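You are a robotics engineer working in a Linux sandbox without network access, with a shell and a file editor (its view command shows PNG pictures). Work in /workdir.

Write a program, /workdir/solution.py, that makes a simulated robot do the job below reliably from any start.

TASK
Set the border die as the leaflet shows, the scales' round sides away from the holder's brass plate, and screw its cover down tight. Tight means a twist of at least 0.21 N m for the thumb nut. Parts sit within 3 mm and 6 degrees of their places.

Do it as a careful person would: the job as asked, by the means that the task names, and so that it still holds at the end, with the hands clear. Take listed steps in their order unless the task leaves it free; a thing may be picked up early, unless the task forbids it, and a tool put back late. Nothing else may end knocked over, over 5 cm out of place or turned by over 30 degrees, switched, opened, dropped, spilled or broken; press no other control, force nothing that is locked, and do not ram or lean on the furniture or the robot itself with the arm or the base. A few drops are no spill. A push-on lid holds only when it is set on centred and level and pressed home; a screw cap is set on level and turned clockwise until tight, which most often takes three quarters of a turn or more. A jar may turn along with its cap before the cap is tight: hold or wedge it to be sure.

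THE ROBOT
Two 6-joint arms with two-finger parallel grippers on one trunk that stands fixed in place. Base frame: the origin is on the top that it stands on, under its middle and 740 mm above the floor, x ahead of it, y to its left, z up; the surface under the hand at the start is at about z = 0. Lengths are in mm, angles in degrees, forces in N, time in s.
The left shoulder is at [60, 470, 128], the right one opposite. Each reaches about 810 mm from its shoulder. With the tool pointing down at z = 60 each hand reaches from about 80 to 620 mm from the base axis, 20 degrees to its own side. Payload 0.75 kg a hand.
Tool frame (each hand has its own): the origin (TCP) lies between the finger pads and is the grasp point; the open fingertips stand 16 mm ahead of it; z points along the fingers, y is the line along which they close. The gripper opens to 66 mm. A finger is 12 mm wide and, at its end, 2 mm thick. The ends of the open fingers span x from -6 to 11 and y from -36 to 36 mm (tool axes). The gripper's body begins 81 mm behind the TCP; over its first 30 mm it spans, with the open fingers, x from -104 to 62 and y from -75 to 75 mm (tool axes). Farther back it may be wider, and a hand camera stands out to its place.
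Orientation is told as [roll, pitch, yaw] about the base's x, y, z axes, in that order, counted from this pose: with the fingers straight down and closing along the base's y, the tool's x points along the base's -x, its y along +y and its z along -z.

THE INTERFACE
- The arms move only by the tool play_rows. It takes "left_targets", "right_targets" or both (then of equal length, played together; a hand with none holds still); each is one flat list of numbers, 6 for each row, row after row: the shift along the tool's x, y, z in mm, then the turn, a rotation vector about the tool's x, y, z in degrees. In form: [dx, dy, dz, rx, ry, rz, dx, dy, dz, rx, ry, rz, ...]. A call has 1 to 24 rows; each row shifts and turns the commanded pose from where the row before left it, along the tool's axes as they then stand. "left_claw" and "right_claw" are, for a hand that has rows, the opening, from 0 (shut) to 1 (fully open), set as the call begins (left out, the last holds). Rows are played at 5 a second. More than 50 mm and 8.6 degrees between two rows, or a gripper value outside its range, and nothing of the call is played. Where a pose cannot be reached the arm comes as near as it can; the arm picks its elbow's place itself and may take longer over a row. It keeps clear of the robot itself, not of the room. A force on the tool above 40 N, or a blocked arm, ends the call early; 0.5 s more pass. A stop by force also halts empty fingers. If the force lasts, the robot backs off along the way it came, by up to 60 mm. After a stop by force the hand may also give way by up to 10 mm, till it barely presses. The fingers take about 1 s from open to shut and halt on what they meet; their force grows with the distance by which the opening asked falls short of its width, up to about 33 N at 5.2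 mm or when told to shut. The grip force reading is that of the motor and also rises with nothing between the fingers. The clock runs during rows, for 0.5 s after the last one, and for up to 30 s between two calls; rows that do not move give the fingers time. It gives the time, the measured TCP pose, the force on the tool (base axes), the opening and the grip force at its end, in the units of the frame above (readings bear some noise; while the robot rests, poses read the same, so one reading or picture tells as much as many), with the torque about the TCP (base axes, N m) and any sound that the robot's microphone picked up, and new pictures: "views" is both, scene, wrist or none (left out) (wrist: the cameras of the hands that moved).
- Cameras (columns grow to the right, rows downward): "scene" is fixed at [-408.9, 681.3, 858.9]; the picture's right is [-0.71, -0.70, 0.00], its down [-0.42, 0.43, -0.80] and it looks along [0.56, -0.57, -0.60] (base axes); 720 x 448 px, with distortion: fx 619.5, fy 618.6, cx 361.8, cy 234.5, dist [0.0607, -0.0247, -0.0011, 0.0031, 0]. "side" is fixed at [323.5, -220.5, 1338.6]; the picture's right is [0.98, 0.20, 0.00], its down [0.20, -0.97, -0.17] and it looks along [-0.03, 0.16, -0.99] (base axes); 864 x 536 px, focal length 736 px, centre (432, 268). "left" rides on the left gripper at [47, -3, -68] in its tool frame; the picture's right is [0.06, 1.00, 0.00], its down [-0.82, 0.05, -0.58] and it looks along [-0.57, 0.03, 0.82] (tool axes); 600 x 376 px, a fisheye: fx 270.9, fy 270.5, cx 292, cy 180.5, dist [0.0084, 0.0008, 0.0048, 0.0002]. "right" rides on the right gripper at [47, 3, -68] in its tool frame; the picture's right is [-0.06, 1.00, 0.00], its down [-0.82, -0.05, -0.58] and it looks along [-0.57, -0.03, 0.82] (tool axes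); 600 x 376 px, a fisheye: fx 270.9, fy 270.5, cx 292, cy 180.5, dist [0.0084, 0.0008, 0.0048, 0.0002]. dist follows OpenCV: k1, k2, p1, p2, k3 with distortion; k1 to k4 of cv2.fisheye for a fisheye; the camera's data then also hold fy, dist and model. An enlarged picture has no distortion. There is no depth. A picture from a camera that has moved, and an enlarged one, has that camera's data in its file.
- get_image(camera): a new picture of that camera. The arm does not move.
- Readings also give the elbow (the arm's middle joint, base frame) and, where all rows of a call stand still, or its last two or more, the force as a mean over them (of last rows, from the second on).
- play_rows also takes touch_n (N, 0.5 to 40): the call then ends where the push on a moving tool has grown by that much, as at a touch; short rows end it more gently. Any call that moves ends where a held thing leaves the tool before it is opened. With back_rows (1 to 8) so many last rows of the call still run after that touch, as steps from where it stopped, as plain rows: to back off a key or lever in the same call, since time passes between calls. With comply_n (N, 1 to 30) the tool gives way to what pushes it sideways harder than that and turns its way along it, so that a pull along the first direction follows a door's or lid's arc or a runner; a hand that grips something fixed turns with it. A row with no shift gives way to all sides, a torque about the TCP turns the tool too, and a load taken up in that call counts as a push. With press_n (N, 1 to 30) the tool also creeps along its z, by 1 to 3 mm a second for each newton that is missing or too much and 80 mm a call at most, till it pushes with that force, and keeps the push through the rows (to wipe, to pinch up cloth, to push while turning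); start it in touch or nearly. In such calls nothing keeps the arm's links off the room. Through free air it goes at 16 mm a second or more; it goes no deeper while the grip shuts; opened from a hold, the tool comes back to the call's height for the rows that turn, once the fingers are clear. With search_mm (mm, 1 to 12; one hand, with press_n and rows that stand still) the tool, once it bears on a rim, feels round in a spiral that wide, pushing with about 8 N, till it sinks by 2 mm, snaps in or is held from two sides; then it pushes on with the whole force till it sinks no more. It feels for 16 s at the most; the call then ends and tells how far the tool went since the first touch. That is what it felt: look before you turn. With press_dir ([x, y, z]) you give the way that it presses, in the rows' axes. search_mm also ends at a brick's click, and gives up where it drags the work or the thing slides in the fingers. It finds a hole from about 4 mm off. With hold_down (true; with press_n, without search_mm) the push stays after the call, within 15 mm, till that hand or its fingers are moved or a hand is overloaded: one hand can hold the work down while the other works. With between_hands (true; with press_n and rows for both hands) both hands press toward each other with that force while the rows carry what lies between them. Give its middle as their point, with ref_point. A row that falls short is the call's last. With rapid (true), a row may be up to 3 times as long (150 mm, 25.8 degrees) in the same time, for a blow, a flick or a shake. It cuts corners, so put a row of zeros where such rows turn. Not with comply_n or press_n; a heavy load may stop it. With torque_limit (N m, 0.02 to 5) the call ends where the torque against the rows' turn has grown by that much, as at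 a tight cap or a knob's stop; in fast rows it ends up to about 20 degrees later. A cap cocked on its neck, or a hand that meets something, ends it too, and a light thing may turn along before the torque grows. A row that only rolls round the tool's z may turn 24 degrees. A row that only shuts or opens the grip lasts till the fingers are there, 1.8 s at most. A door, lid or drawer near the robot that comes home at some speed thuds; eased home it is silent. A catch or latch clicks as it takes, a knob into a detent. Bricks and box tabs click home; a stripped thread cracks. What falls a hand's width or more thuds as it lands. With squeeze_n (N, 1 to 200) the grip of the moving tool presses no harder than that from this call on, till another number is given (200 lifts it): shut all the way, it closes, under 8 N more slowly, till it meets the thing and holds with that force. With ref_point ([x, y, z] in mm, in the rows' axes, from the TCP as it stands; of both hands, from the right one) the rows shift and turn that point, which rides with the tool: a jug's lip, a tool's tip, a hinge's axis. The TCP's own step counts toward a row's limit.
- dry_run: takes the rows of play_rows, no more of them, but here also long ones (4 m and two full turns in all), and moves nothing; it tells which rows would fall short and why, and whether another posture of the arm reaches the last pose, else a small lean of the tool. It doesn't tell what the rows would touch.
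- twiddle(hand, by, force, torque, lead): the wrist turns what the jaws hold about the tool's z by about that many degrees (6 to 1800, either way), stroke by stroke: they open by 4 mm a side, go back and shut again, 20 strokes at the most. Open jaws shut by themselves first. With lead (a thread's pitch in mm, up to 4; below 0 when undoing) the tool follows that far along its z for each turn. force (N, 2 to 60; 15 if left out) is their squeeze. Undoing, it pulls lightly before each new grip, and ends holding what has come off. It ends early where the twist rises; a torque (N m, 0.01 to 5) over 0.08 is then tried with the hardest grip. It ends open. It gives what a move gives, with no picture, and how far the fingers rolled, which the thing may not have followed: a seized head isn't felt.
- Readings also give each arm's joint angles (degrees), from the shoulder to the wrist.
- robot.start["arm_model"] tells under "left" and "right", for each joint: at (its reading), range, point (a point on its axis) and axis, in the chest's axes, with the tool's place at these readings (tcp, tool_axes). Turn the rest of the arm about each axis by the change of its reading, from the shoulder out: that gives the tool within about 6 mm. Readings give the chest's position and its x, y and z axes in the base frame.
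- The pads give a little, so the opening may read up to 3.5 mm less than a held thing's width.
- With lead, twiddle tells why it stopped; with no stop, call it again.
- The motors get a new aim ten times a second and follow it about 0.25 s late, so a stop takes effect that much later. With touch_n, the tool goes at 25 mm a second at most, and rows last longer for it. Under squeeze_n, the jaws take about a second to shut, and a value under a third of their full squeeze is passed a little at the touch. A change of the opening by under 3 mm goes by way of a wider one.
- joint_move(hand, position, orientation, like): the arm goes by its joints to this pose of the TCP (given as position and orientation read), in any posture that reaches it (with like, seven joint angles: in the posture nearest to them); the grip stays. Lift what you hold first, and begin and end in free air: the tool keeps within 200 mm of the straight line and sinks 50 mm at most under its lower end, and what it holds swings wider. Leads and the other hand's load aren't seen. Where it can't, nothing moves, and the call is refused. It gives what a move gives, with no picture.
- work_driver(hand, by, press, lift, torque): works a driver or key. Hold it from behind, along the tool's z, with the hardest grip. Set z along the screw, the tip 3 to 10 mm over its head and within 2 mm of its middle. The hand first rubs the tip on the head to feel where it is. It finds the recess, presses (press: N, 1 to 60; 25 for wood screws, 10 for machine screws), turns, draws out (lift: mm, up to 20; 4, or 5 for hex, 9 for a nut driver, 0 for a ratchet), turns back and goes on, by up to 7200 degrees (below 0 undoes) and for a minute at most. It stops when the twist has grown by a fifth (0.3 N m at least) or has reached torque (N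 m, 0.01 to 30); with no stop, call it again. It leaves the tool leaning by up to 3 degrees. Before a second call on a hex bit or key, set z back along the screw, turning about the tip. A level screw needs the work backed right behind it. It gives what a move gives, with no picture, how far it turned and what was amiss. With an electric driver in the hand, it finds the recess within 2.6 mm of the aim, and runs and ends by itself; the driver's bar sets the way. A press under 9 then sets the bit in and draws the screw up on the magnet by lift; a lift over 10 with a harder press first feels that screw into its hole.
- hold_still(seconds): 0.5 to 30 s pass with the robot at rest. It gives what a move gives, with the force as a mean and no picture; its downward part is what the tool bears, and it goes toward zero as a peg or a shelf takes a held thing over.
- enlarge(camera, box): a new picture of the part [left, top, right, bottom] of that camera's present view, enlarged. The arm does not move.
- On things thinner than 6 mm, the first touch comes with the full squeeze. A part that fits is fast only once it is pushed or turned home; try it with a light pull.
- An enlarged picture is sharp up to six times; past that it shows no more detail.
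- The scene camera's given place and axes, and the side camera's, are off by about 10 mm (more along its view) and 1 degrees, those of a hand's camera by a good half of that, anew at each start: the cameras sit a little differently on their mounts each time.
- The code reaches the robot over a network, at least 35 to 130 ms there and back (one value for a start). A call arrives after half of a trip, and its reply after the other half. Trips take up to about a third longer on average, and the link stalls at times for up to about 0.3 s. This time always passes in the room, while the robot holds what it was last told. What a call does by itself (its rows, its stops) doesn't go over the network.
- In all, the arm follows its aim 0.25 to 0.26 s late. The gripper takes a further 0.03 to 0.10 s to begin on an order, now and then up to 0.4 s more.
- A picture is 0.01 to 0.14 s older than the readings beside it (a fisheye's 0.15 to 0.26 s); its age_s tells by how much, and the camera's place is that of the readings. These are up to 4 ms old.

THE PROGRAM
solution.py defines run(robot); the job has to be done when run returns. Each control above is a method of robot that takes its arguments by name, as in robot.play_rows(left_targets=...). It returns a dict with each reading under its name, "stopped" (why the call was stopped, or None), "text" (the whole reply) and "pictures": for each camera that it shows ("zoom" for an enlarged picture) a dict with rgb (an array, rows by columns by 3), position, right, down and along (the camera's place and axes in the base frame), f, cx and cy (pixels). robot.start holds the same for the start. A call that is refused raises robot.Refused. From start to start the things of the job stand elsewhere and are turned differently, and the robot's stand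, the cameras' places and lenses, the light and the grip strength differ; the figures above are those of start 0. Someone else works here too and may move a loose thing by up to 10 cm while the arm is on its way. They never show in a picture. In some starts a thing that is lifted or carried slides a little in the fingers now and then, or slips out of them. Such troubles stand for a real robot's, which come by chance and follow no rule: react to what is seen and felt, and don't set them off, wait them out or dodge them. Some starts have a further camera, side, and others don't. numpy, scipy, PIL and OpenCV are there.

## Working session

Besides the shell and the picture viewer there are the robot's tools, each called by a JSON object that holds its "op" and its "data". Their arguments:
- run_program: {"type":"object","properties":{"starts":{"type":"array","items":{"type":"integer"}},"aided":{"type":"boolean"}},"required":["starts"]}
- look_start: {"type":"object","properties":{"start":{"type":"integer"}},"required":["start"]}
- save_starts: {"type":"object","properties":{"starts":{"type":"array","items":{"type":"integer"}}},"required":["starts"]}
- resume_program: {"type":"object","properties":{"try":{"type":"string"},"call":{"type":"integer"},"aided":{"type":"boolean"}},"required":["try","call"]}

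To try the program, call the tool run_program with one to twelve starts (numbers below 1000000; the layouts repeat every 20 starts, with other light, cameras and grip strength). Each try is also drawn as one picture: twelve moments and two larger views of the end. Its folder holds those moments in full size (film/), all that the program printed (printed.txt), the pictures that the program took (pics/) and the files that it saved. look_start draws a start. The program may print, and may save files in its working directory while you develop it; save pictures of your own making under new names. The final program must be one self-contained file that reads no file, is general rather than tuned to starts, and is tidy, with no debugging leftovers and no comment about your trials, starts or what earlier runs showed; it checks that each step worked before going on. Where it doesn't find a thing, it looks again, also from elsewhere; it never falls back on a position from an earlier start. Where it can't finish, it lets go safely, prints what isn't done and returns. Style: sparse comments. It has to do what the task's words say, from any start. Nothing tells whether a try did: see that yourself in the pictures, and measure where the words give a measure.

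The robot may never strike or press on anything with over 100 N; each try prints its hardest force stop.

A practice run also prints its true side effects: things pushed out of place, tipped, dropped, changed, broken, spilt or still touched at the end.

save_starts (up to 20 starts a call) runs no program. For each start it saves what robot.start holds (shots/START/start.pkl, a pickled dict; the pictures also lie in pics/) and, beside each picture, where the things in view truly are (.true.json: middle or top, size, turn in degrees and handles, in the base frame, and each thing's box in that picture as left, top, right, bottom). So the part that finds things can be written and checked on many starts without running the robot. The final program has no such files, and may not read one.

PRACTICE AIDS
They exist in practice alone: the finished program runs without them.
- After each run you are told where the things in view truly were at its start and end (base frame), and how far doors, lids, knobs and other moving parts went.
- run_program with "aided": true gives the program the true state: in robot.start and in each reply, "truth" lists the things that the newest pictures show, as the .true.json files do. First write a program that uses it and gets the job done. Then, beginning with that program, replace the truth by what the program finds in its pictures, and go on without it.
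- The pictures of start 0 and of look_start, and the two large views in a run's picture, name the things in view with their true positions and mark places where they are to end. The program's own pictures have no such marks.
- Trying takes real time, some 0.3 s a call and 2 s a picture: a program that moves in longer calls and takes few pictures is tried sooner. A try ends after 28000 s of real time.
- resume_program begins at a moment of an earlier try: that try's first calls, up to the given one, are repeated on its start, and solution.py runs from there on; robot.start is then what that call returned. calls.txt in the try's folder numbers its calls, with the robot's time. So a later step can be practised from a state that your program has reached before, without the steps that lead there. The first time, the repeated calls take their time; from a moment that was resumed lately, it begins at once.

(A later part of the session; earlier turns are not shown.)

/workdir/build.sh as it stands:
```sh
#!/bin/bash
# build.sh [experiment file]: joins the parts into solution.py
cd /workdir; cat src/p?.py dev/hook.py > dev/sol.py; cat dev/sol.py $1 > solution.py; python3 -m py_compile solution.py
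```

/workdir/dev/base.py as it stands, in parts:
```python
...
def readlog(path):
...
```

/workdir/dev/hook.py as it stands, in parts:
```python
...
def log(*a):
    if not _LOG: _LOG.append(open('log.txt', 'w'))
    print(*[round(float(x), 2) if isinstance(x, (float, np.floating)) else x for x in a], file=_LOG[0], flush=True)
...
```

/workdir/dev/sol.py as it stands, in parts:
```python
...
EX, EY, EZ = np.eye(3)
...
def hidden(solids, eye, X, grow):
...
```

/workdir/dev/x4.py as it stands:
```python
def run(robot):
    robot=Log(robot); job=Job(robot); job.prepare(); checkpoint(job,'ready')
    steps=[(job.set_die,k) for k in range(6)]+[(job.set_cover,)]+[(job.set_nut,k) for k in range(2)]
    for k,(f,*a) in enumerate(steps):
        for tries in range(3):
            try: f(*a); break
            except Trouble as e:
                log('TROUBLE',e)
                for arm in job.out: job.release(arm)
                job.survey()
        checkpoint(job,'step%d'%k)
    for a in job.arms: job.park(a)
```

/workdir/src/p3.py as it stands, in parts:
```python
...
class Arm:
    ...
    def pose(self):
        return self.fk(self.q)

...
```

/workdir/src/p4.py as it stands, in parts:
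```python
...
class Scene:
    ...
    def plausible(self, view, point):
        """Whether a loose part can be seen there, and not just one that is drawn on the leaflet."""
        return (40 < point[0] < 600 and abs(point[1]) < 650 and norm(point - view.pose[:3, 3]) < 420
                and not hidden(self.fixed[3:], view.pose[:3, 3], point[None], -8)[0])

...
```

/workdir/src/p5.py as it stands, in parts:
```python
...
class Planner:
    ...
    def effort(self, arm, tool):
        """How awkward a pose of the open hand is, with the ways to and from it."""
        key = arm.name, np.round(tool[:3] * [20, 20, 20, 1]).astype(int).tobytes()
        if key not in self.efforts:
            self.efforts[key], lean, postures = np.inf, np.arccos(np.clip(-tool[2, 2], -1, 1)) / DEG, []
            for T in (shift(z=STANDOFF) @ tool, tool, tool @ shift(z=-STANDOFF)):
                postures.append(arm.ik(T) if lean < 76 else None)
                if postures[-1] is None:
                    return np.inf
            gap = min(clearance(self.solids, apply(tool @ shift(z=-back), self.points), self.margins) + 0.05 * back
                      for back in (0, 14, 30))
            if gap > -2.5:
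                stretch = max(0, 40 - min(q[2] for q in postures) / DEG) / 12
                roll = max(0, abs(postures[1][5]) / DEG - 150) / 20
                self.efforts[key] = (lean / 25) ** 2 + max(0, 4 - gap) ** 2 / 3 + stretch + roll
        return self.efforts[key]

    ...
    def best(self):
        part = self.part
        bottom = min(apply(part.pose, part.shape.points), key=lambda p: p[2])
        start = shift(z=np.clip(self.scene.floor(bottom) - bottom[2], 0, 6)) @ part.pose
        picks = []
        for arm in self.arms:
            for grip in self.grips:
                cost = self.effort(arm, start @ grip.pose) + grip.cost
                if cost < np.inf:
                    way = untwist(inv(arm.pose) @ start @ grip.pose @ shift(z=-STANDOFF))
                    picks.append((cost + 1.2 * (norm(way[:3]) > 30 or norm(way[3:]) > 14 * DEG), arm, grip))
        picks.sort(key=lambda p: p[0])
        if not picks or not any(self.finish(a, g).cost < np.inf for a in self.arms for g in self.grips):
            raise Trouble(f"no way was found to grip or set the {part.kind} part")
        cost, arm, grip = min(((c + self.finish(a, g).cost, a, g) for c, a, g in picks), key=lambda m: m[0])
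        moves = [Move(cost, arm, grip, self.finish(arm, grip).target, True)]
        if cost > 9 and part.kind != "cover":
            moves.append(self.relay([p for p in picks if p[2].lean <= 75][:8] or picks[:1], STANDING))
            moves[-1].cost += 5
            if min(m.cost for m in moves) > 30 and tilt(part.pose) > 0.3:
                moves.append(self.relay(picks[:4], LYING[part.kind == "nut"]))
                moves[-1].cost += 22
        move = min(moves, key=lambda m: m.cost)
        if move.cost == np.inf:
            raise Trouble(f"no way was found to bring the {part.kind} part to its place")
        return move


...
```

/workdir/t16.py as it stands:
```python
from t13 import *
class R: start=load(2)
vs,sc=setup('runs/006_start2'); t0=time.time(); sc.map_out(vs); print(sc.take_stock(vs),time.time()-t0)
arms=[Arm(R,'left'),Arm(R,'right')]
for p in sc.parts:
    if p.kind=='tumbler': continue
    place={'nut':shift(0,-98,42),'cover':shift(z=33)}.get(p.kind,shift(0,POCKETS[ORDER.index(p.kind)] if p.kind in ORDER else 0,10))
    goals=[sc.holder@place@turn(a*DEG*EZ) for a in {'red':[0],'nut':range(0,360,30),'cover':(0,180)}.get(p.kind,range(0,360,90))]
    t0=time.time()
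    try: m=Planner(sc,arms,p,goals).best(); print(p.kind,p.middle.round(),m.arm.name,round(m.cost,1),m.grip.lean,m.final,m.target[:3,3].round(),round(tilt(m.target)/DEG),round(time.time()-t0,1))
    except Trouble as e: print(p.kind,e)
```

View /workdir/v/s.png

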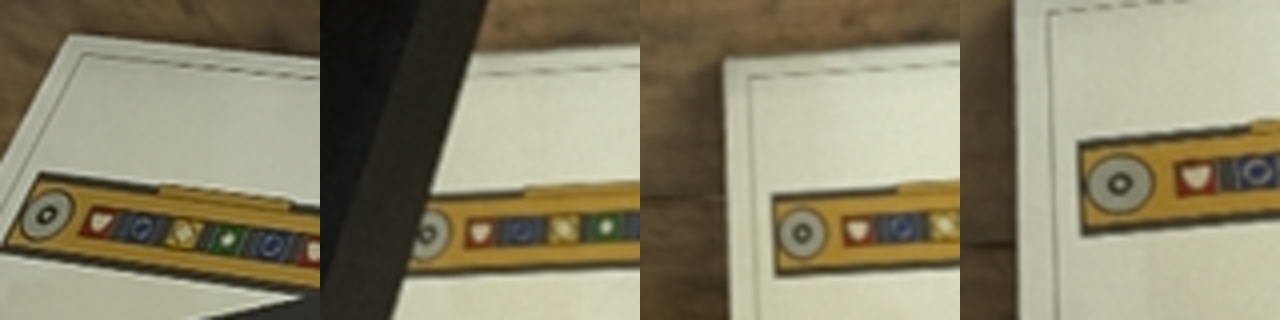

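```bash
cd /workdir; python3 - <<'E'
s=open('src/p4.py').read()
s=s.replace("and not hidden(self.fixed[3:], view.pose[:3, 3], point[None], -8)[0])","and not hidden(self.fixed[3:], view.pose[:3, 3], point + np.outer([-25, 0, 25], EY), -8).any())")
open('src/p4.py','w').write(s)
s=open('src/p5.py').read()
s=s.replace("self.efforts[key] = (lean / 25) ** 2 + max(0, 4 - gap) ** 2 / 3 + stretch + roll","steep = (lean / 25) ** 2 + 0.6 * max(0, lean - 50)\n                self.efforts[key] = steep + max(0, 4 - gap) ** 2 / 3 + stretch + roll")
s=s.replace("if min(m.cost for m in moves) > 30 and","if min(m.cost for m in moves) > 25 and").replace("moves[-1].cost += 22","moves[-1].cost += 18")
open('src/p5.py','w').write(s)
E
./build.sh dev/x4.py; python3 t16.py | sed 's/\(\.[0-9][0-9]\)[0-9]*/\1/g; s/  */ /g' | tail -11
```

```text
found nut 0.70 [444.01 387.13 14.42] 73.00 -120.05
[] 24.79
cover [404. -70. 22.] right 1.3 0 True [295. -69. 45.] 0 0.1
red [190. 49. 23.] right 1.2 0 True [295. -5. 22.] 0 0.2
red [440. 106. 35.] left 1.4 0 True [295. -5. 22.] 0 0.2
blue [ 165. -147. 9.] right 24.1 90 False [160. 0. 10.] 90 4.3
blue [ 295. -289. 35.] right 1.2 0 True [295. -31. 22.] 0 0.2
green [ 314. -373. 23.] right 1.9 0 True [295. -56. 22.] 0 0.2
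yellow [220. 130. 35.] left 2.6 15 True [295. -82. 22.] 0 0.2
nut [329. 111. 19.] left 6.3 0 False [160. -30. 0.] 0 0.7
nut [444. 387. 14.] left 11.2 30 False [160. -30. 0.] 0 2.0
```

{"op": "run_program", "data": {"starts": [24]}}

```text
start 24: the program crashed; ended at 792 s after 298 calls; force stops 0; side effects: none; picture: runs/011_start24/film.png
truly, at the start (base frame, mm): red scale die middle [211.0, -77.0, 35.0], turned 126.0 degrees; blue ring die middle [351.0, 136.0, 35.0], turned -7.0 degrees; green star die middle [436.0, -185.0, 35.0], turned 121.0 degrees; yellow diamond die middle [214.0, 217.0, 35.0], turned 103.0 degrees; blue ring die middle [328.0, -188.0, 35.0], turned 164.0 degrees; red scale die middle [241.0, 171.0, 35.0], turned 68.0 degrees; slotted cover middle [402.0, 30.0, 25.0], turned -90.0 degrees; thumb nut middle [355.0, 210.0, 25.0], turned -145.0 degrees; thumb nut middle [454.0, -258.0, 13.0], turned 102.0 degrees; die holder middle [294.0, 30.0, 42.0], turned -90.0 degrees; cream work board middle [320.0, 30.0, 10.0], turned -90.0 degrees; tumbler middle [306.0, -332.0, 29.0], turned -90.0 degrees; tumbler middle [225.0, -332.0, 29.0], turned -90.0 degrees; border die leaflet middle [575.0, 73.0, 133.0], turned -93.0 degrees; tumbler middle [306.0, -413.0, 29.0], turned -90.0 degrees; tumbler middle [225.0, -413.0, 29.0], turned -90.0 degrees
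truly, at the end (base frame, mm): red scale die middle [211.0, -76.0, 35.0], turned 126.0 degrees; blue ring die middle [295.0, 56.0, 48.0], turned -2.0 degrees; green star die middle [436.0, -184.0, 35.0], turned 121.0 degrees; yellow diamond die middle [214.0, 218.0, 35.0], turned 103.0 degrees; blue ring die middle [328.0, -187.0, 35.0], turned 164.0 degrees; red scale die middle [292.0, 83.0, 45.0], turned 90.0 degrees; slotted cover middle [402.0, 31.0, 25.0], turned -90.0 degrees; thumb nut middle [355.0, 211.0, 25.0], turned -145.0 degrees; thumb nut middle [454.0, -258.0, 13.0], turned 102.0 degrees; die holder middle [294.0, 34.0, 42.0], turned -90.0 degrees; cream work board middle [320.0, 31.0, 10.0], turned -90.0 degrees; tumbler middle [306.0, -413.0, 29.0], turned -90.0 degrees; tumbler middle [225.0, -413.0, 29.0], turned -90.0 degrees; tumbler middle [306.0, -494.0, 29.0], turned -90.0 degrees; tumbler middle [306.0, -332.0, 29.0], turned -90.0 degrees; tumbler middle [225.0, -494.0, 29.0], turned -90.0 degrees
Traceback (most recent call last):
  File "solution.py", line 1460, in run
    try: f(*a); break
         ~^^^^
  File "solution.py", line 1356, in set_die
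    self.release(arm)
    ~~~~~~~~~~~~^^^^^
  File "solution.py", line 1292, in release
    arm.follow(arm.line(arm.pose @ shift(z=-STANDOFF + 4)), 10, learn=0)
               ~~~~~~~~^^^^^^^^^^^^^^^^^^^^^^^^^^^^^^^^^^^
  File "solution.py", line 604, in line
    raise Trouble("a pose is out of reach")
<run_path>.Trouble: a pose is out of reach

During handling of the above exception, another exception occurred:

Traceback (most recent call last):
  File "solution.py", line 1463, in run
    for arm in job.out: job.release(arm)
                        ~~~~~~~~~~~^^^^^
  File "solution.py", line 1292, in release
    arm.follow(arm.line(arm.pose @ shift(z=-STANDOFF + 4)), 10, learn=0)
               ~~~~~~~~^^^^^^^^^^^^^^^^^^^^^^^^^^^^^^^^^^^
  File "solution.py", line 604, in line
    raise Trouble("a pose is out of reach")
<run_path>.Trouble: a pose is out of reach
```

```bash
cd /workdir; cat > lg.sh <<'E'
#!/bin/bash
# lg.sh RUN [grep -v pattern]
cat /workdir/runs/$1*/log.txt | grep -v "${2:-settle\|\[pic\|  go \|  track}" | sed 's/  */ /g; s/\[ /[/g; s/ \]/]/g; s/; the commanded pose is now the measured one//g; s/stopped in row//g' | cut -c1-${3:-230}
E
chmod +x lg.sh; ./lg.sh 011
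```

```text
friction left [[0.4 -0.14 0.05 0.15 0.02 0.28]
 [-0.18 -0.65 -1.01 -0.2 -0.17 -0.08]
 [0.16 -0.08 0.03 0.05 -0. 0.32]
 [0.05 -0.85 -1.05 -0.39 -0.3 0.23]] [-0.11 0.43 0.49 0.1 0.11 -0.19] [0.21 0.46 0.46 0.16 0.15 0.14]
friction right [[0.38 -0.19 0.06 0.05 0.19 0.04]
 [-0.2 -0.76 -0.89 0. -0.22 -0.08]
 [0.38 -0.07 0.01 0.04 0.02 0.14]
 [-0.45 -0.77 -0.89 -0.03 -0.41 -0.22]] [-0.03 0.45 0.43 -0.02 0.1 0.03] [0.33 0.46 0.41 0.1 0.21 0.15]
mount left 0.99 [45.32 -1.39 -65.83]
 search holder 0.87
mount right 0.98 [47.32 4.42 -68.6]
 search holder 0.92
calibrated [array([1.03, 0.03, -0.01, -2.76, -0.14, -0.68]), array([0.31, -0.1 , 0.19, -0.05, -1. , 0.98])] [294.49 31.62 12.02]
 holder [-0.24 0.12 0.1 0.01 -0.24 -0.11]
board [436. -246. 436. 308. 204. 308. 204. -246.]
leaflet 477.26 3.21 [-137.82 295.82]
found cover 0.88 [401.55 32.14 23.32] 0.0 0.07
found red 0.97 [211.53 -71.37 24.85] 0.0 -146.25
found red 0.96 [240.2 173.09 34.37] 0.0 160.76
found blue 0.97 [328.42 -186.34 35.21] 0.0 73.17
found blue 0.97 [351.49 137.85 36.] 0.0 78.27
found green 0.95 [434.54 -182.06 34.52] 0.0 29.43
found yellow 0.95 [214.13 219.19 35.74] 0.0 14.48
found tumbler 0.73 [224.46 -414.1 26.86] 0.0 0.03
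found tumbler 0.69 [302.61 -326.48 30.65] 0.0 -0.12
found tumbler 0.63 [302.66 -413.59 29.86] 0.0 0.02
found tumbler 0.62 [225.73 -327.91 29.89] 0.0 -0.17
found nut 0.76 [354.19 212.53 21.21] 0.0 0.0
found nut 0.73 [454.93 -256.3 10.85] 0.0 0.0
== checkpoint ready 58 cpu 16.4
plan red left 1.2 0 True [294.24 96.74 22.12] 0.0
 look red 0.98 [1.35 0.08 -0.2] 0.0 158.89
plan red left 0.0 0 True [294.24 96.74 22.12] 0.0
 held 0.87 1 [-0.58 -1.87 0.27 -0.32 0.79 0.59]
 grip 15.1 32.8
 held 0.91 1 [-0.25 -0.35 2.41 -0.06 -0.26 0.34]
 held 0.91 1 [-0.9 0.03 1.05 0.15 0.83 0.19]
 holder [0.43 -0.41 0.11 0.09 -0.01 0.21]
 sunk [-0.02 -3. 10.07 -1.6 -0.78 -1.3] ['chest position: [0.0, 0.0, 128.0]', 'chest axes: [[1.0, 0.0, 0.0001], [0.0, 1.0, 0.0], [-0.0001, 0.0, 1.0]]']
 held 0.9 1 [-0.24 -0.09 0.33 -0.39 0.01 0.35]
 holder [0.63 -1.49 0.43 -0.56 0.23 0.13]
 sunk [0.73 -3.03 9.14 -1.73 -0.61 -1.18] ['chest position: [0.0, 0.0, 128.0]', 'chest axes: [[1.0, 0.0, 0.0001], [0.0, 1.0, 0.0], [-0.0001, 0.0, 1.0]]']
 held 0.9 1 [0.05 -0.07 -0.19 -0.33 -0.08 -0.06]
 holder [-1.03 1.23 -0.37 -0.31 0.36 -0.01]
 sunk [0.38 -3.04 9.79 -1.6 -0.92 -0.02] ['chest position: [0.0, 0.0, 128.0]', 'chest axes: [[1.0, 0.0, 0.0001], [0.0, 1.0, 0.0], [-0.0001, 0.0, 1.0]]']
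 held 0.9 1 [-0.04 -0.06 -0.02 -0.17 0.08 0.02]
 holder [0.32 0.13 0.28 0.19 -0.14 -0.13]
 sunk [0.71 -4.54 9.5 -1.72 -0.59 -1.5] ['chest position: [0.0, 0.0, 128.0]', 'chest axes: [[1.0, 0.0, 0.0001], [0.0, 1.0, 0.0], [-0.0001, 0.0, 1.0]]']
TROUBLE the red die did not go into its pocket
 holder [-0.16 0.22 -0.31 0.04 -0.3 -0.19]
found cover 0.87 [401.72 32.05 23.36] 0.0 0.05
found red 0.96 [211.89 -71.16 24.97] 0.0 -146.35
found red 0.9 [283.66 93.3 49.04] 70.92 -1.09
found blue 0.97 [328.36 -186.76 35.4] 0.0 73.89
found blue 0.97 [351.23 137.5 35.83] 0.0 78.11
found green 0.96 [434.77 -182.15 34.49] 0.0 30.72
found yellow 0.95 [214.18 218.97 35.2] 0.0 11.92
found tumbler 0.73 [305.21 -413.24 29.69] 0.0 0.15
found tumbler 0.67 [224.99 -412.01 28.1] 0.0 0.63
found tumbler 0.64 [228.78 -326.16 30.71] 0.0 0.19
found nut 0.77 [354.2 212.57 21.13] 0.0 0.0
found nut 0.73 [454.41 -256.52 11.32] 0.0 0.0
plan red left 11.02 45 False [160. 30. 0.] 0.0
 look red 0.89 [2.08 2.7 0.11] 73.62 -0.53
plan red left 10.05 45 False [160. 30. 0.] 0.0
 held 0.79 7 [-2.64 -1.11 2.39 0.23 -3.4 0.37]
 held 0.82 7 [-1.25 -1.74 -0.72 0.12 -2.93 0.15]
 grip 15.4 33.0
 held 0.79 7 [-0.97 -0.3 -0.96 0.7 0.3 -0.41]
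 held 0.88 1 [0.15 0.1 -0.31 0.54 -3.03 0.09]
 down [-0.96 -4.83 -0.23 -0.95 0.78 0.06]
plan red left 1.2 0 True [294.4 96.41 22.27] 0.0
 look red 0.96 [1.59 -1.35 -1.29] 0.0 61.03
plan red left 0.0 0 True [294.4 96.41 22.27] 0.0
 held 0.86 3 [-1.55 -1.32 -0.64 -0.09 -2.85 1.19]
 grip 15.1 32.6
 held 0.89 1 [-1.51 -0.26 1.24 -0.21 0.57 0.17]
 held 0.92 1 [-0.77 -0.1 3.39 -0.33 1.5 0.]
 holder [0.21 -0.72 0.05 -0.21 0.21 0.26]
 sunk [-0.11 -3.21 9.73 -1.5 -0.5 -0.65] ['chest position: [0.0, 0.0, 128.0]', 'chest axes: [[1.0, 0.0, 0.0001], [0.0, 1.0, 0.0], [-0.0001, 0.0, 1.0]]']
 held 0.91 1 [-0.08 -0.12 0.06 -0.47 -0.19 0.09]
 holder [-0.45 0.26 -0.07 -0.3 0.39 0.09]
 sunk [0.42 -2.2 9.72 -1.44 -0.66 -0.16] ['chest position: [0.0, 0.0, 128.0]', 'chest axes: [[1.0, 0.0, 0.0001], [0.0, 1.0, 0.0], [-0.0001, 0.0, 1.0]]']
 held 0.92 1 [-0.03 -0.08 -0.03 -0.2 -0.03 0.11]
 holder [0.18 0.13 -0.04 -0.11 0.21 -0.12]
 sunk [-0.9 -4.45 10.04 -1.81 -0.86 -0.38] ['chest position: [0.0, 0.0, 128.0]', 'chest axes: [[1.0, 0.0, 0.0001], [0.0, 1.0, 0.0], [-0.0001, 0.0, 1.0]]']
 held 0.93 1 [0.01 -0.01 -0.04 -0.03 -0.1 -0.06]
 holder [-0.07 -0.23 0.13 0.14 0.09 -0.03]
 sunk [0.16 -4.27 9.57 -1.68 -0.99 -1.39] ['chest position: [0.0, 0.0, 128.0]', 'chest axes: [[1.0, 0.0, 0.0001], [0.0, 1.0, 0.0], [-0.0001, 0.0, 1.0]]']
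TROUBLE the red die did not go into its pocket
 holder [0.23 0.37 -0.14 0.13 -0.26 -0.19]
found cover 0.87 [402.22 32.23 20.87] 3.01 0.2
found red 0.94 [211.1 -76.62 35.33] 0.0 -147.32
found red 0.92 [294.5 63.93 33.54] 58.87 178.02
found blue 0.98 [351.36 137.64 35.91] 0.0 77.9
found blue 0.96 [328.41 -186.7 35.26] 0.0 74.07
found green 0.92 [434.96 -182.29 34.43] 0.0 30.6
found yellow 0.97 [214.33 218.79 35.4] 0.0 11.89
found tumbler 0.71 [306.23 -412.93 30.22] 0.0 -0.45
found tumbler 0.6 [225.07 -411.43 28.49] 0.0 0.41
found nut 0.77 [354.33 212.54 21.61] 0.0 0.0
found nut 0.76 [454.92 -256.14 11.47] 0.0 0.0
plan red left 17.51 45 False [160. 30. 0.] 0.0
 look red 0.92 [0.36 16.47 3.82] 106.86 0.23
TROUBLE no way was found to grip or set the red part
 holder [-0.34 0.09 -0. 0.02 -0.28 0.01]
found cover 0.87 [401.73 32.33 21.45] 0.0 0.16
found red 0.92 [210.92 -76.49 34.88] 0.0 -144.39
found red 0.92 [294.16 64.16 33.69] 57.9 177.93
found blue 0.98 [351.51 137.66 35.9] 0.0 78.49
found blue 0.96 [328.26 -186.59 35.29] 0.0 73.86
found green 0.95 [434.61 -182.05 34.33] 0.0 30.39
found yellow 0.95 [214.52 218.79 35.18] 0.0 12.49
found tumbler 0.73 [305.84 -413.07 29.91] 0.0 -0.14
found tumbler 0.67 [226.88 -413.24 29.35] 0.0 -0.14
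found tumbler 0.65 [225.7 -327.53 29.75] 0.0 0.16
found nut 0.77 [354.3 212.68 21.28] 0.0 0.0
found nut 0.72 [454.78 -256.22 11.33] 0.0 0.0
== checkpoint step0 230 cpu 77.51
plan blue left 1.2 0 True [294.15 70.31 22.2] 0.0
 look blue 0.99 [-1.27 -0.84 -1.54] 0.0 -5.85
plan blue left 0.0 0 True [294.15 70.31 22.2] 0.0
 held 0.78 7 [-2.22 0.03 0.2 0.29 0.2 1.27]
 grip 15.1 33.0
 held 0.74 7 [-2.01 -0.21 0.93 -0.13 0.32 -0.16]
 held 0.63 7 [-0.72 -0.05 0.84 0.08 0.59 0.08]
 holder [-0.12 -0.4 0.04 -0. 0.01 0.18]
 [254 stopped:  3 (left hand): it sank and bears again, or is held from two sides]
 sunk [-5.96 -5.6 10.44 1.51 0.92 -0.11] ['chest axes: [[1.0, 0.0, 0.0], [0.0, 1.0, 0.0], [0.0, 0.0, 1.0]]', ' 3 (left hand): it sank and bears again, or is held from two sides']
 held 0.69 7 [5.65 -0.17 -2.49 0.96 -15.49 0.75]
 holder [0.36 0.94 -0.1 -0.04 -0.16 -0.07]
 sunk [-0.72 0.09 12.05 0.77 -0.22 0.24] ['chest position: [0.0, 0.0, 128.0]', 'chest axes: [[1.0, 0.0, 0.0001], [0.0, 1.0, 0.0], [-0.0001, 0.0, 1.0]]']
 held 0.66 7 [-2.79 0.31 1.87 -0.37 26.76 -0.61]
 holder [-0.07 1. 0.22 -0.08 -0.09 0.09]
 sunk [-4.34 7.17 11.49 5.05 2.36 0.24] ['chest position: [0.0, 0.0, 128.0]', 'chest axes: [[1.0, 0.0, 0.0001], [0.0, 1.0, 0.0], [-0.0001, 0.0, 1.0]]']
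 held 0.45 7 [-6.08 -0.4 1.29 0.21 30.94 -1.44]
 holder [-0.59 -1.47 -0.53 0.74 0.26 -0.09]
 [296 stopped:  3 (left hand): it sank and bears again, or is held from two sides]
 sunk [2.2 -4.57 0.61 -1.43 0.39 -0.87] ['chest axes: [[1.0, 0.0, 0.0], [0.0, 1.0, 0.0], [0.0, 0.0, 1.0]]', ' 3 (left hand): it sank and bears again, or is held from two sides']
TROUBLE a pose is out of reach
```

```bash
cd /workdir; ls -la --time-style=full-iso runs/011*/ | awk '{print $7,$9}' | cut -c1-8,19- | tr '\n' ';'; echo; cat > calls.py <<'E'
import sys; from tools import *
run=glob.glob('runs/'+sys.argv[1]+'*')[0]; a,b=int(sys.argv[2]),int(sys.argv[3]); only=sys.argv[4] if len(sys.argv)>4 else None
last=0
for i,(nm,kw,r) in enumerate(readlog(run)):
    t=r.get('t',last)
    if a<=i<=b and (only is None or only in kw or only==nm):
        h='right' if 'right_targets' in kw or kw.get('hand')=='right' or kw.get('camera')=='right' else 'left'
        extra=[l for l in r.get('text','').split('\n') if not l.startswith(('left_','right_','chest','t:','truth','left joints','right joints'))]
        print(i,nm,round(t-last,1),{k:v for k,v in kw.items() if 'targets' not in k and k not in('position','orientation','like','press_dir','hand','camera')},r.get(h+'_position'),r.get(h+'_orientation'),r.get(h+'_force'),r.get(h+'_width'),' '.join(extra)[:230] if nm!='enlarge' else '')
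    last=t
E
python3 calls.py 011 60 300 press_n; sed -n '/checkpoint ready/,/TROUBLE/p' runs/011*/log.txt | grep 'settle\|pic\|sunk' | sed 's/  */ /g' | head -32
```

```text
 ;10:53:02 .;10:34:35 ..;00:00:00 calls.txt;10:36:45 ck_ready_58.pkl;10:48:13 ck_step0_230.pkl;10:53:02 film;00:00:00 film.png;10:52:38 log.pkl;10:52:37 log.txt;10:52:00 pics;10:52:38 printed.txt;10:34:35 solution.py;10:47:58 survey.pkl;
77 play_rows 18.0 {'press_n': 10, 'search_mm': 3} [292.5, 96.5, 80.3] [1.7, 2.2, 91.8] [-2.7, 1.8, 5.8] 15.1 the left tool went since the first touch: [-1.9, 0.7, -0.2]
85 play_rows 18.0 {'press_n': 10, 'search_mm': 3} [293.8, 94.9, 80.1] [1.5, 2.3, 92.4] [-4.0, 1.6, 6.8] 15.1 the left tool went since the first touch: [-1.5, 1.2, -0.2]
95 play_rows 17.8 {'press_n': 10, 'search_mm': 3} [292.0, 96.1, 80.1] [0.9, 2.2, 93.5] [-0.4, -1.0, 7.4] 15.1 the left tool went since the first touch: [-1.6, 0.7, -0.2]
102 play_rows 18.0 {'press_n': 10, 'search_mm': 3} [293.1, 94.8, 80.1] [1.0, 2.3, 91.9] [-4.5, 3.5, 9.2] 15.1 the left tool went since the first touch: [-2.5, 0.7, -0.2]
143 play_rows 1.9 {'press_n': 3} [173.6, 30.1, 47.6] [0.0, -44.9, -116.0] [0.9, -0.3, 1.3] 15.1 
162 play_rows 18.0 {'press_n': 10, 'search_mm': 3} [292.3, 93.1, 79.7] [1.5, 0.7, 92.4] [-6.8, 5.6, 11.4] 15.1 the left tool went since the first touch: [-2.4, 1.8, -0.3]
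172 play_rows 17.7 {'press_n': 10, 'search_mm': 3} [292.0, 94.3, 79.6] [0.9, 0.8, 93.1] [-4.7, 4.8, 9.2] 15.4 the left tool went since the first touch: [-2.4, 2.3, -0.2]
180 play_rows 17.8 {'press_n': 10, 'search_mm': 3} [290.8, 92.5, 79.8] [0.5, 1.2, 92.9] [-0.2, -1.7, 7.7] 15.4 the left tool went since the first touch: [-3.0, 0.1, -0.1]
187 play_rows 18.0 {'press_n': 10, 'search_mm': 3} [291.7, 92.4, 79.4] [0.3, 1.2, 91.8] [-2.6, 2.5, 7.6] 15.4 the left tool went since the first touch: [-2.3, 0.5, -0.1]
254 play_rows 8.2 {'press_n': 10, 'search_mm': 3} [287.4, 61.6, 76.4] [3.2, -1.4, 92.4] [1.7, -2.9, 4.1] 15.1 the left tool went since the first touch: [-4.3, -3.8, -11.6] stopped in row 3 (left hand): it sank and bears again, or is held from two sides; the commanded pose is now the measured one
268 play_rows 17.1 {'press_n': 10, 'search_mm': 3} [293.7, 73.5, 75.3] [3.2, 14.9, 94.5] [3.6, -5.5, 7.7] 15.1 the left tool went since the first touch: [2.1, -1.2, -1.5]
282 play_rows 16.8 {'press_n': 10, 'search_mm': 3} [289.6, 75.8, 74.2] [5.4, -16.2, 91.3] [-4.9, 4.2, 7.1] 15.1 the left tool went since the first touch: [0.1, 0.3, -0.5]
296 play_rows 7.0 {'press_n': 10, 'search_mm': 3} [295.4, 63.3, 58.3] [5.1, -40.6, 86.3] [5.0, -10.3, 3.5] 15.4 left hand out of reach, approached as far as the arm can: row 3 (row 3: joint 5 at its end (1 is at the shoulder); short by 0.0 mm and 0.0 degrees) the left tool went since the first touch: [1.4, -8.2, -9.4] stopped in row 3 (left
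 [pic 60]
 settle [0.21 1.33 1.37] [ 0.03 -0.05 -0.37]
 settle [-0.68 -0.71 1.05] [-0.28 0.05 -0.22]
 [pic 63]
 [pic 66]
 [pic 69]
 [pic 70]
 settle [-2.26 0.5 2.55] [-0.44 0.24 -0.74]
 settle [0.83 0.93 1.3 ] [-0.02 -0.02 -0.07]
 settle [-0.4 -1.17 1.21] [-0.24 -0.13 0.03]
 settle [ 0.46 -1.29 0.84] [-0.23 -0.33 -0.08]
 settle [-1.15 -0.19 -0.33] [ 0.06 0.18 -0.07]
 settle [ 1.32 -1.41 -0.45] [-0.23 -0.43 -0.09]
 settle [-0.37 0.37 -0.19] [ 0.16 -0.02 -0.07]
 sunk [-0.02 -3. 10.07 -1.6 -0.78 -1.3 ] ['chest position: [0.0, 0.0, 128.0]', 'chest axes: [[1.0, 0.0, 0.0001], [0.0, 1.0, 0.0], [-0.0001, 0.0, 1.0]]']
 [pic 81]
 [pic 82]
 settle [-0.36 0.92 5.07] [-0.02 0.68 -0.55]
 settle [ 1.43 -0.32 0.69] [-0.16 -0.05 0.06]
 settle [-0.04 0.41 -0.49] [ 0.12 -0.04 0.16]
 sunk [ 0.73 -3.03 9.14 -1.73 -0.61 -1.18] ['chest position: [0.0, 0.0, 128.0]', 'chest axes: [[1.0, 0.0, 0.0001], [0.0, 1.0, 0.0], [-0.0001, 0.0, 1.0]]']
 [pic 89]
 [pic 90]
 settle [ 0.45 -1.83 7.41] [0.13 0.47 0.09]
 settle [ 0.33 -0.95 2.3 ] [-0.19 -0.13 0.12]
 settle [ 0.01 -1.64 -0.01] [-0.3 -0.02 0.1 ]
 settle [-0.93 0.89 -1.51] [0.2 0.09 0.11]
 settle [-0.07 -0.09 -0.9 ] [ 0. -0.01 0.11]
 sunk [ 0.38 -3.04 9.79 -1.6 -0.92 -0.02] ['chest position: [0.0, 0.0, 128.0]', 'chest axes: [[1.0, 0.0, 0.0001], [0.0, 1.0, 0.0], [-0.0001, 0.0, 1.0]]']
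 [pic 99]
 [pic 100]
 settle [-1.28 0.1 5.88] [ 0.08 0.26 -0.1 ]
```

```bash
cd /workdir; ls; wc -l src/*.py dev/*.py; cat build.sh; cat src/p1.py
```

```text
D.pkl
__pycache__
build.sh
calls.py
dev
fing.pkl
hold.pkl
items.pkl
lg.sh
parfit.py
pics
runs
shots
show.py
solution.py
src
start0
t1.py
t10.py
t11.py
t12.py
t13.py
t14.py
t15.py
t16.py
t17.py
t2.py
t3.py
t4.py
t5.py
t6.py
t7.py
t8.py
t9.py
tools.py
v
   267 src/p1.py
   202 src/p2.py
   215 src/p3.py
   245 src/p4.py
   139 src/p5.py
   342 src/p6.py
    53 dev/base.py
    44 dev/hook.py
    31 dev/kin.py
    88 dev/p4_old.py
  1454 dev/sol.py
   112 dev/vis.py
    10 dev/x1.py
    18 dev/x2.py
    40 dev/x3.py
    12 dev/x4.py
  3272 total
#!/bin/bash
# build.sh [experiment file]: joins the parts into solution.py
cd /workdir; cat src/p?.py dev/hook.py > dev/sol.py; cat dev/sol.py $1 > solution.py; python3 -m py_compile solution.py
"""Sets the border die: six dies into the holder, the cover over them, both thumb nuts tight.

All measuring is done with the hand cameras, by fitting edge models of the parts to enlarged
pictures. Views of the holder calibrate each arm. Lengths are in mm, angles in radians, and
poses are 4 x 4 matrices.
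"""
from functools import cached_property

import cv2
import numpy as np
from numpy.linalg import inv, norm
from scipy.spatial.transform import Rotation

DEG = np.pi / 180
EX, EY, EZ = np.eye(3)
DOWN = np.diag([-1.0, 1.0, -1.0])

# The holder's frame: origin on the board under its middle, x away from the brass plate.
ORDER = ("red", "blue", "green", "yellow", "blue", "red")
POCKETS = (65.0, 39.0, 13.0, -13.0, -39.0, -65.0)
STUDS = (98.0, -98.0)
BOARD_TOP = 12.0
RIM, POCKET_FLOOR, STUD_TOP = 22.3, 10.0, 59.0
SHOULDER, DIE_TOP = 23.0, 46.0
COVER_TOP, NUT_TOP = 9.0, 26.0

# Parts of a hand camera's picture to enlarge.
WIDE, MIDDLE, NEAR, WHOLE = (100, 0, 500, 150), (150, 0, 450, 188), (180, 0, 420, 190), (140, 60, 460, 340)


# ---------------------------------------------------------------- poses

def pose(p=(0, 0, 0), R=np.eye(3)):
    T = np.eye(4)
    T[:3, :3], T[:3, 3] = R, p
    return T


def rot(v):
    return cv2.Rodrigues(np.asarray(v, float))[0]


def rotvec(R):
    return Rotation.from_matrix(R).as_rotvec()


def shift(x=0.0, y=0.0, z=0.0):
    return pose((x, y, z))


def turn(v):
    return pose(R=rot(v))


def twist(d):
    return pose(d[:3], rot(d[3:]))


def untwist(T):
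    return np.r_[T[:3, 3], rotvec(T[:3, :3])]


def apply(T, X):
    return np.asarray(X, float) @ T[:3, :3].T + T[:3, 3]


def unit(v):
    return v / (norm(v, axis=-1, keepdims=True) + 1e-12)


def squared(R):
    U, _, V = np.linalg.svd(R)
    return U @ V


def tilt(T):
    return np.arccos(np.clip(T[2, 2], -1, 1))


def heading(T):
    return np.arctan2(T[1, 0] - T[0, 1], T[0, 0] + T[1, 1])


def spread(mm, deg):
    """Weights of a prior on a pose, from its standard deviations."""
    return np.diag(1 / np.r_[np.ones(3) * mm, np.ones(3) * deg * DEG] ** 2)


# ---------------------------------------------------------------- shapes

def rect(x0, x1, y0, y1):
    return np.array([[x0, y0], [x1, y0], [x1, y1], [x0, y1]], float)


def square(w, y=0.0):
    return rect(-w / 2, w / 2, y - w / 2, y + w / 2)


def circle(r, y=0.0, n=24):
    a = np.arange(n) * 2 * np.pi / n
    return np.c_[r * np.cos(a), y + r * np.sin(a)]


def corners(poly, *heights):
    return np.array([[x, y, z] for z in heights for x, y in poly])


def solid(poly, z0, z1):
    """The planes (normal, offset) of a prism."""
    d = unit(np.roll(poly, -1, 0) - poly)
    n = np.c_[d[:, 1], -d[:, 0]]
    return np.r_[np.c_[n, np.zeros(len(n)), (n * poly).sum(1)], [[0, 0, 1, z1], [0, 0, -1, -z0]]]


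def hidden(solids, eye, X, grow):
    out = np.zeros(len(X), bool)
    for planes in solids:
        d = (X - eye) @ planes[:, :3].T
        t = (planes[:, 3] + grow - planes[:, :3] @ eye) / np.where(abs(d) < 1e-9, 1e-9, d)
        out |= np.where(d < 0, t, 0).max(1).clip(0) < np.where(d >= 0, t, 1).min(1).clip(None, 1)
    return out


class Shape:
    """Convex solids, and samples of their edges: point, tangent, two face normals, weight, outline only."""

    def __init__(self, step):
        self.step, self.rows, self.solids, self.points = step, [], [], np.zeros((0, 3))

    def edge(self, a, b, n1=EZ, n2=EZ, weight=1.0, outline=False):
        a, b = np.array(a, float), np.array(b, float)
        n = max(1, round(norm(b - a) / self.step))
        for t in (np.arange(n) + 0.5) / n:
            self.rows.append(np.r_[a + t * (b - a), unit(b - a), n1, n2, weight, outline])

    def rim(self, poly, z, weight=1.0, facing=EZ):
        for a, b in zip(poly, np.roll(poly, -1, 0)):
            self.edge([*a, z], [*b, z], facing, facing, weight)
        return self

    def prism(self, poly, z0, z1, top=1.0, side=1.0, foot=1.0):
        planes = solid(poly, z0, z1)
        normals = planes[:-2, :3]
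        for a, b, n, m in zip(poly, np.roll(poly, -1, 0), normals, np.roll(normals, 1, 0)):
            if top:
                self.edge([*a, z1], [*b, z1], n, EZ, top)
            if foot:
                self.edge([*a, z0], [*b, z0], n, -EZ, foot)
            if side:
                self.edge([*a, z0], [*a, z1], n, m, side, len(poly) > 8)
        self.solids.append(planes)
        self.points = np.r_[self.points, corners(poly, z0, z1)]
        return self

    @cached_property
    def table(self):
        return np.array(self.rows)

    @cached_property
    def middle(self):
        return (self.points.min(0) + self.points.max(0)) / 2

    @cached_property
    def radius(self):
        return norm(self.points - self.middle, axis=1).max()


def lowest(shape, R):
    return (shape.points @ R[2]).min()


def holder_shape():
    s = Shape(4).prism(rect(-23.95, 23.95, -116, 116), 0, RIM, foot=0.4)
    s.prism(rect(-25.3, -15, -40, 40), 1, 23.1, foot=0, side=0)
    for y in POCKETS:
        s.rim(square(20.86, y), RIM)
    for y in STUDS:
        s.prism(circle(3.9, y, 16), RIM, STUD_TOP - 1.2, top=0.15, foot=0)
    return s


def cover_shape():
    s = Shape(4).prism(rect(-18.85, 18.85, -114, 114), 0.2, 8.8, foot=0.6)
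    s.rim(rect(-8.7, 8.7, -74.3, 74.3), 8.8)
    for y in STUDS:
        s.rim(circle(4.8, y, 12), 8.8)
    return s


HEAD = corners(square(15.4), SHOULDER, 44.7)
FOOT = corners(square(19.5), 0.3, 22.7)
ARC = np.linspace(0, np.pi, 11)
EMBLEMS = {"red": np.c_[6.75 * np.cos(ARC), 11.1 * np.sin(ARC) - 5.3][:, ::-1] * [1, -1],
           "blue": circle(6.2, 0, 16), "yellow": circle(6.9, 0, 4), "green": circle(5.0, 0, 8)}


def die_shape(kind):
    """The scale's round side is along x."""
    s = Shape(2).prism(square(19.5), 0.3, 22.7, 0.5, 0.5, 0.5).prism(square(15.4), 22.7, 44.7)
    if kind != "green":
        s.prism(EMBLEMS[kind], 44.7, DIE_TOP, side=0, foot=0.4)
    if kind == "blue":
        s.rim(circle(3.75, 0, 10), DIE_TOP)
    return s


def paint_spots(kind):
    """Spots on a die's head: point, normal, and whether the white emblem is there."""
    spots = []
    for x, y in np.ndindex(13, 13):
        x, y = x - 6.0, y - 6.0
        inside = cv2.pointPolygonTest(EMBLEMS[kind].astype(np.float32), (x, y), True)
        inside = {"blue": min(inside, np.hypot(x, y) - 3.75), "green": inside - 1.2 * np.sign(inside) * min(
            abs(inside) / 1.2, 1)}.get(kind, inside)
        if abs(inside) > 0.7:
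            spots.append([x, y, DIE_TOP - 0.3, 0, 0, 1, inside > 0])
    for k, y, z in np.ndindex(4, 5, 7):
        R = rot(k * np.pi / 2 * EZ)
        spots.append([*R @ [7.7, 3 * y - 6, 27 + 2.5 * z], *R[:, 0], 0])
    return np.array(spots)


def nut_shape():
    s = Shape(2).prism(circle(14.6), 13, 25.6).prism(circle(8.7), 0.3, 13, top=0)
    return s.rim(circle(4.4, 0, 14), 25.6, 1.5).rim(circle(4.4, 0, 14), 0.3, 1.5, -EZ)


def finger_outline(width, side):
    """What the hand's camera sees of one finger, from its root round the tip and back."""
    points = np.array([[-25.7, 6.6, -50], [-1.6, 0, 16.1], [8.4, 0, 16], [8.4, 1.6, 16], [12.6, 11.2, -5.3],
                       [19.5, 26, -40]])
    return (points + [0, width / 2 - 0.13, 0]) * [1, side, 1]


def finger_shape(width):
    s = Shape(1.5)
    for side in (-1, 1):
        points = finger_outline(width, side)[:5]
        points[0] += 0.3 * (points[1] - points[0])
            s.edge(a, b, -EZ, -EZ)
    return s


def block(near, far, step):
    """Points that fill a tapering block, given by (x0, x1, y0, y1, z) of its two ends."""
    layers = np.linspace(near, far, int(abs(far[4] - near[4]) / step) + 2)
    return np.array([[x, y, z] for x0, x1, y0, y1, z in layers for x in np.linspace(x0, x1, int((x1 - x0) / step) + 2)
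                     for y in np.linspace(y0, y1, int((y1 - y0) / step) + 2)])


FINGER_SECTIONS = (-1.6, 8.4, 0, 1.6, 16), (-9, 12.6, 0, 11.2, -5), (-22, 20, 4, 26, -40), (-30, 33, 6, 26, -58)
FINGER = np.concatenate([block(a, b, step) for a, b, step in zip(FINGER_SECTIONS, FINGER_SECTIONS[1:], (6, 11, 14))])
PALM = np.concatenate([block((*section, z0), (*section, z1), 17) for section, z0, z1 in (
    ((-36, 30, -78, 78), -81, -97), ((36, 66, -20, 20), -70, -103), ((-120, -40, -22, 22), -103, -153),
    ((-33, 33, -33, 33), -115, -250))])


def hand_points(width):
    finger = FINGER + [0, width / 2, 0]
    return np.r_[finger, finger * [1, -1, 1], PALM]


HOLDER = holder_shape()
SPOTS = {kind: paint_spots(kind) for kind in EMBLEMS}
SHAPES = {kind: die_shape(kind) for kind in EMBLEMS} | {
    "nut": nut_shape(), "cover": cover_shape(), "tumbler": Shape(3).prism(circle(24), 0, 58, side=0.3, foot=0)}
```

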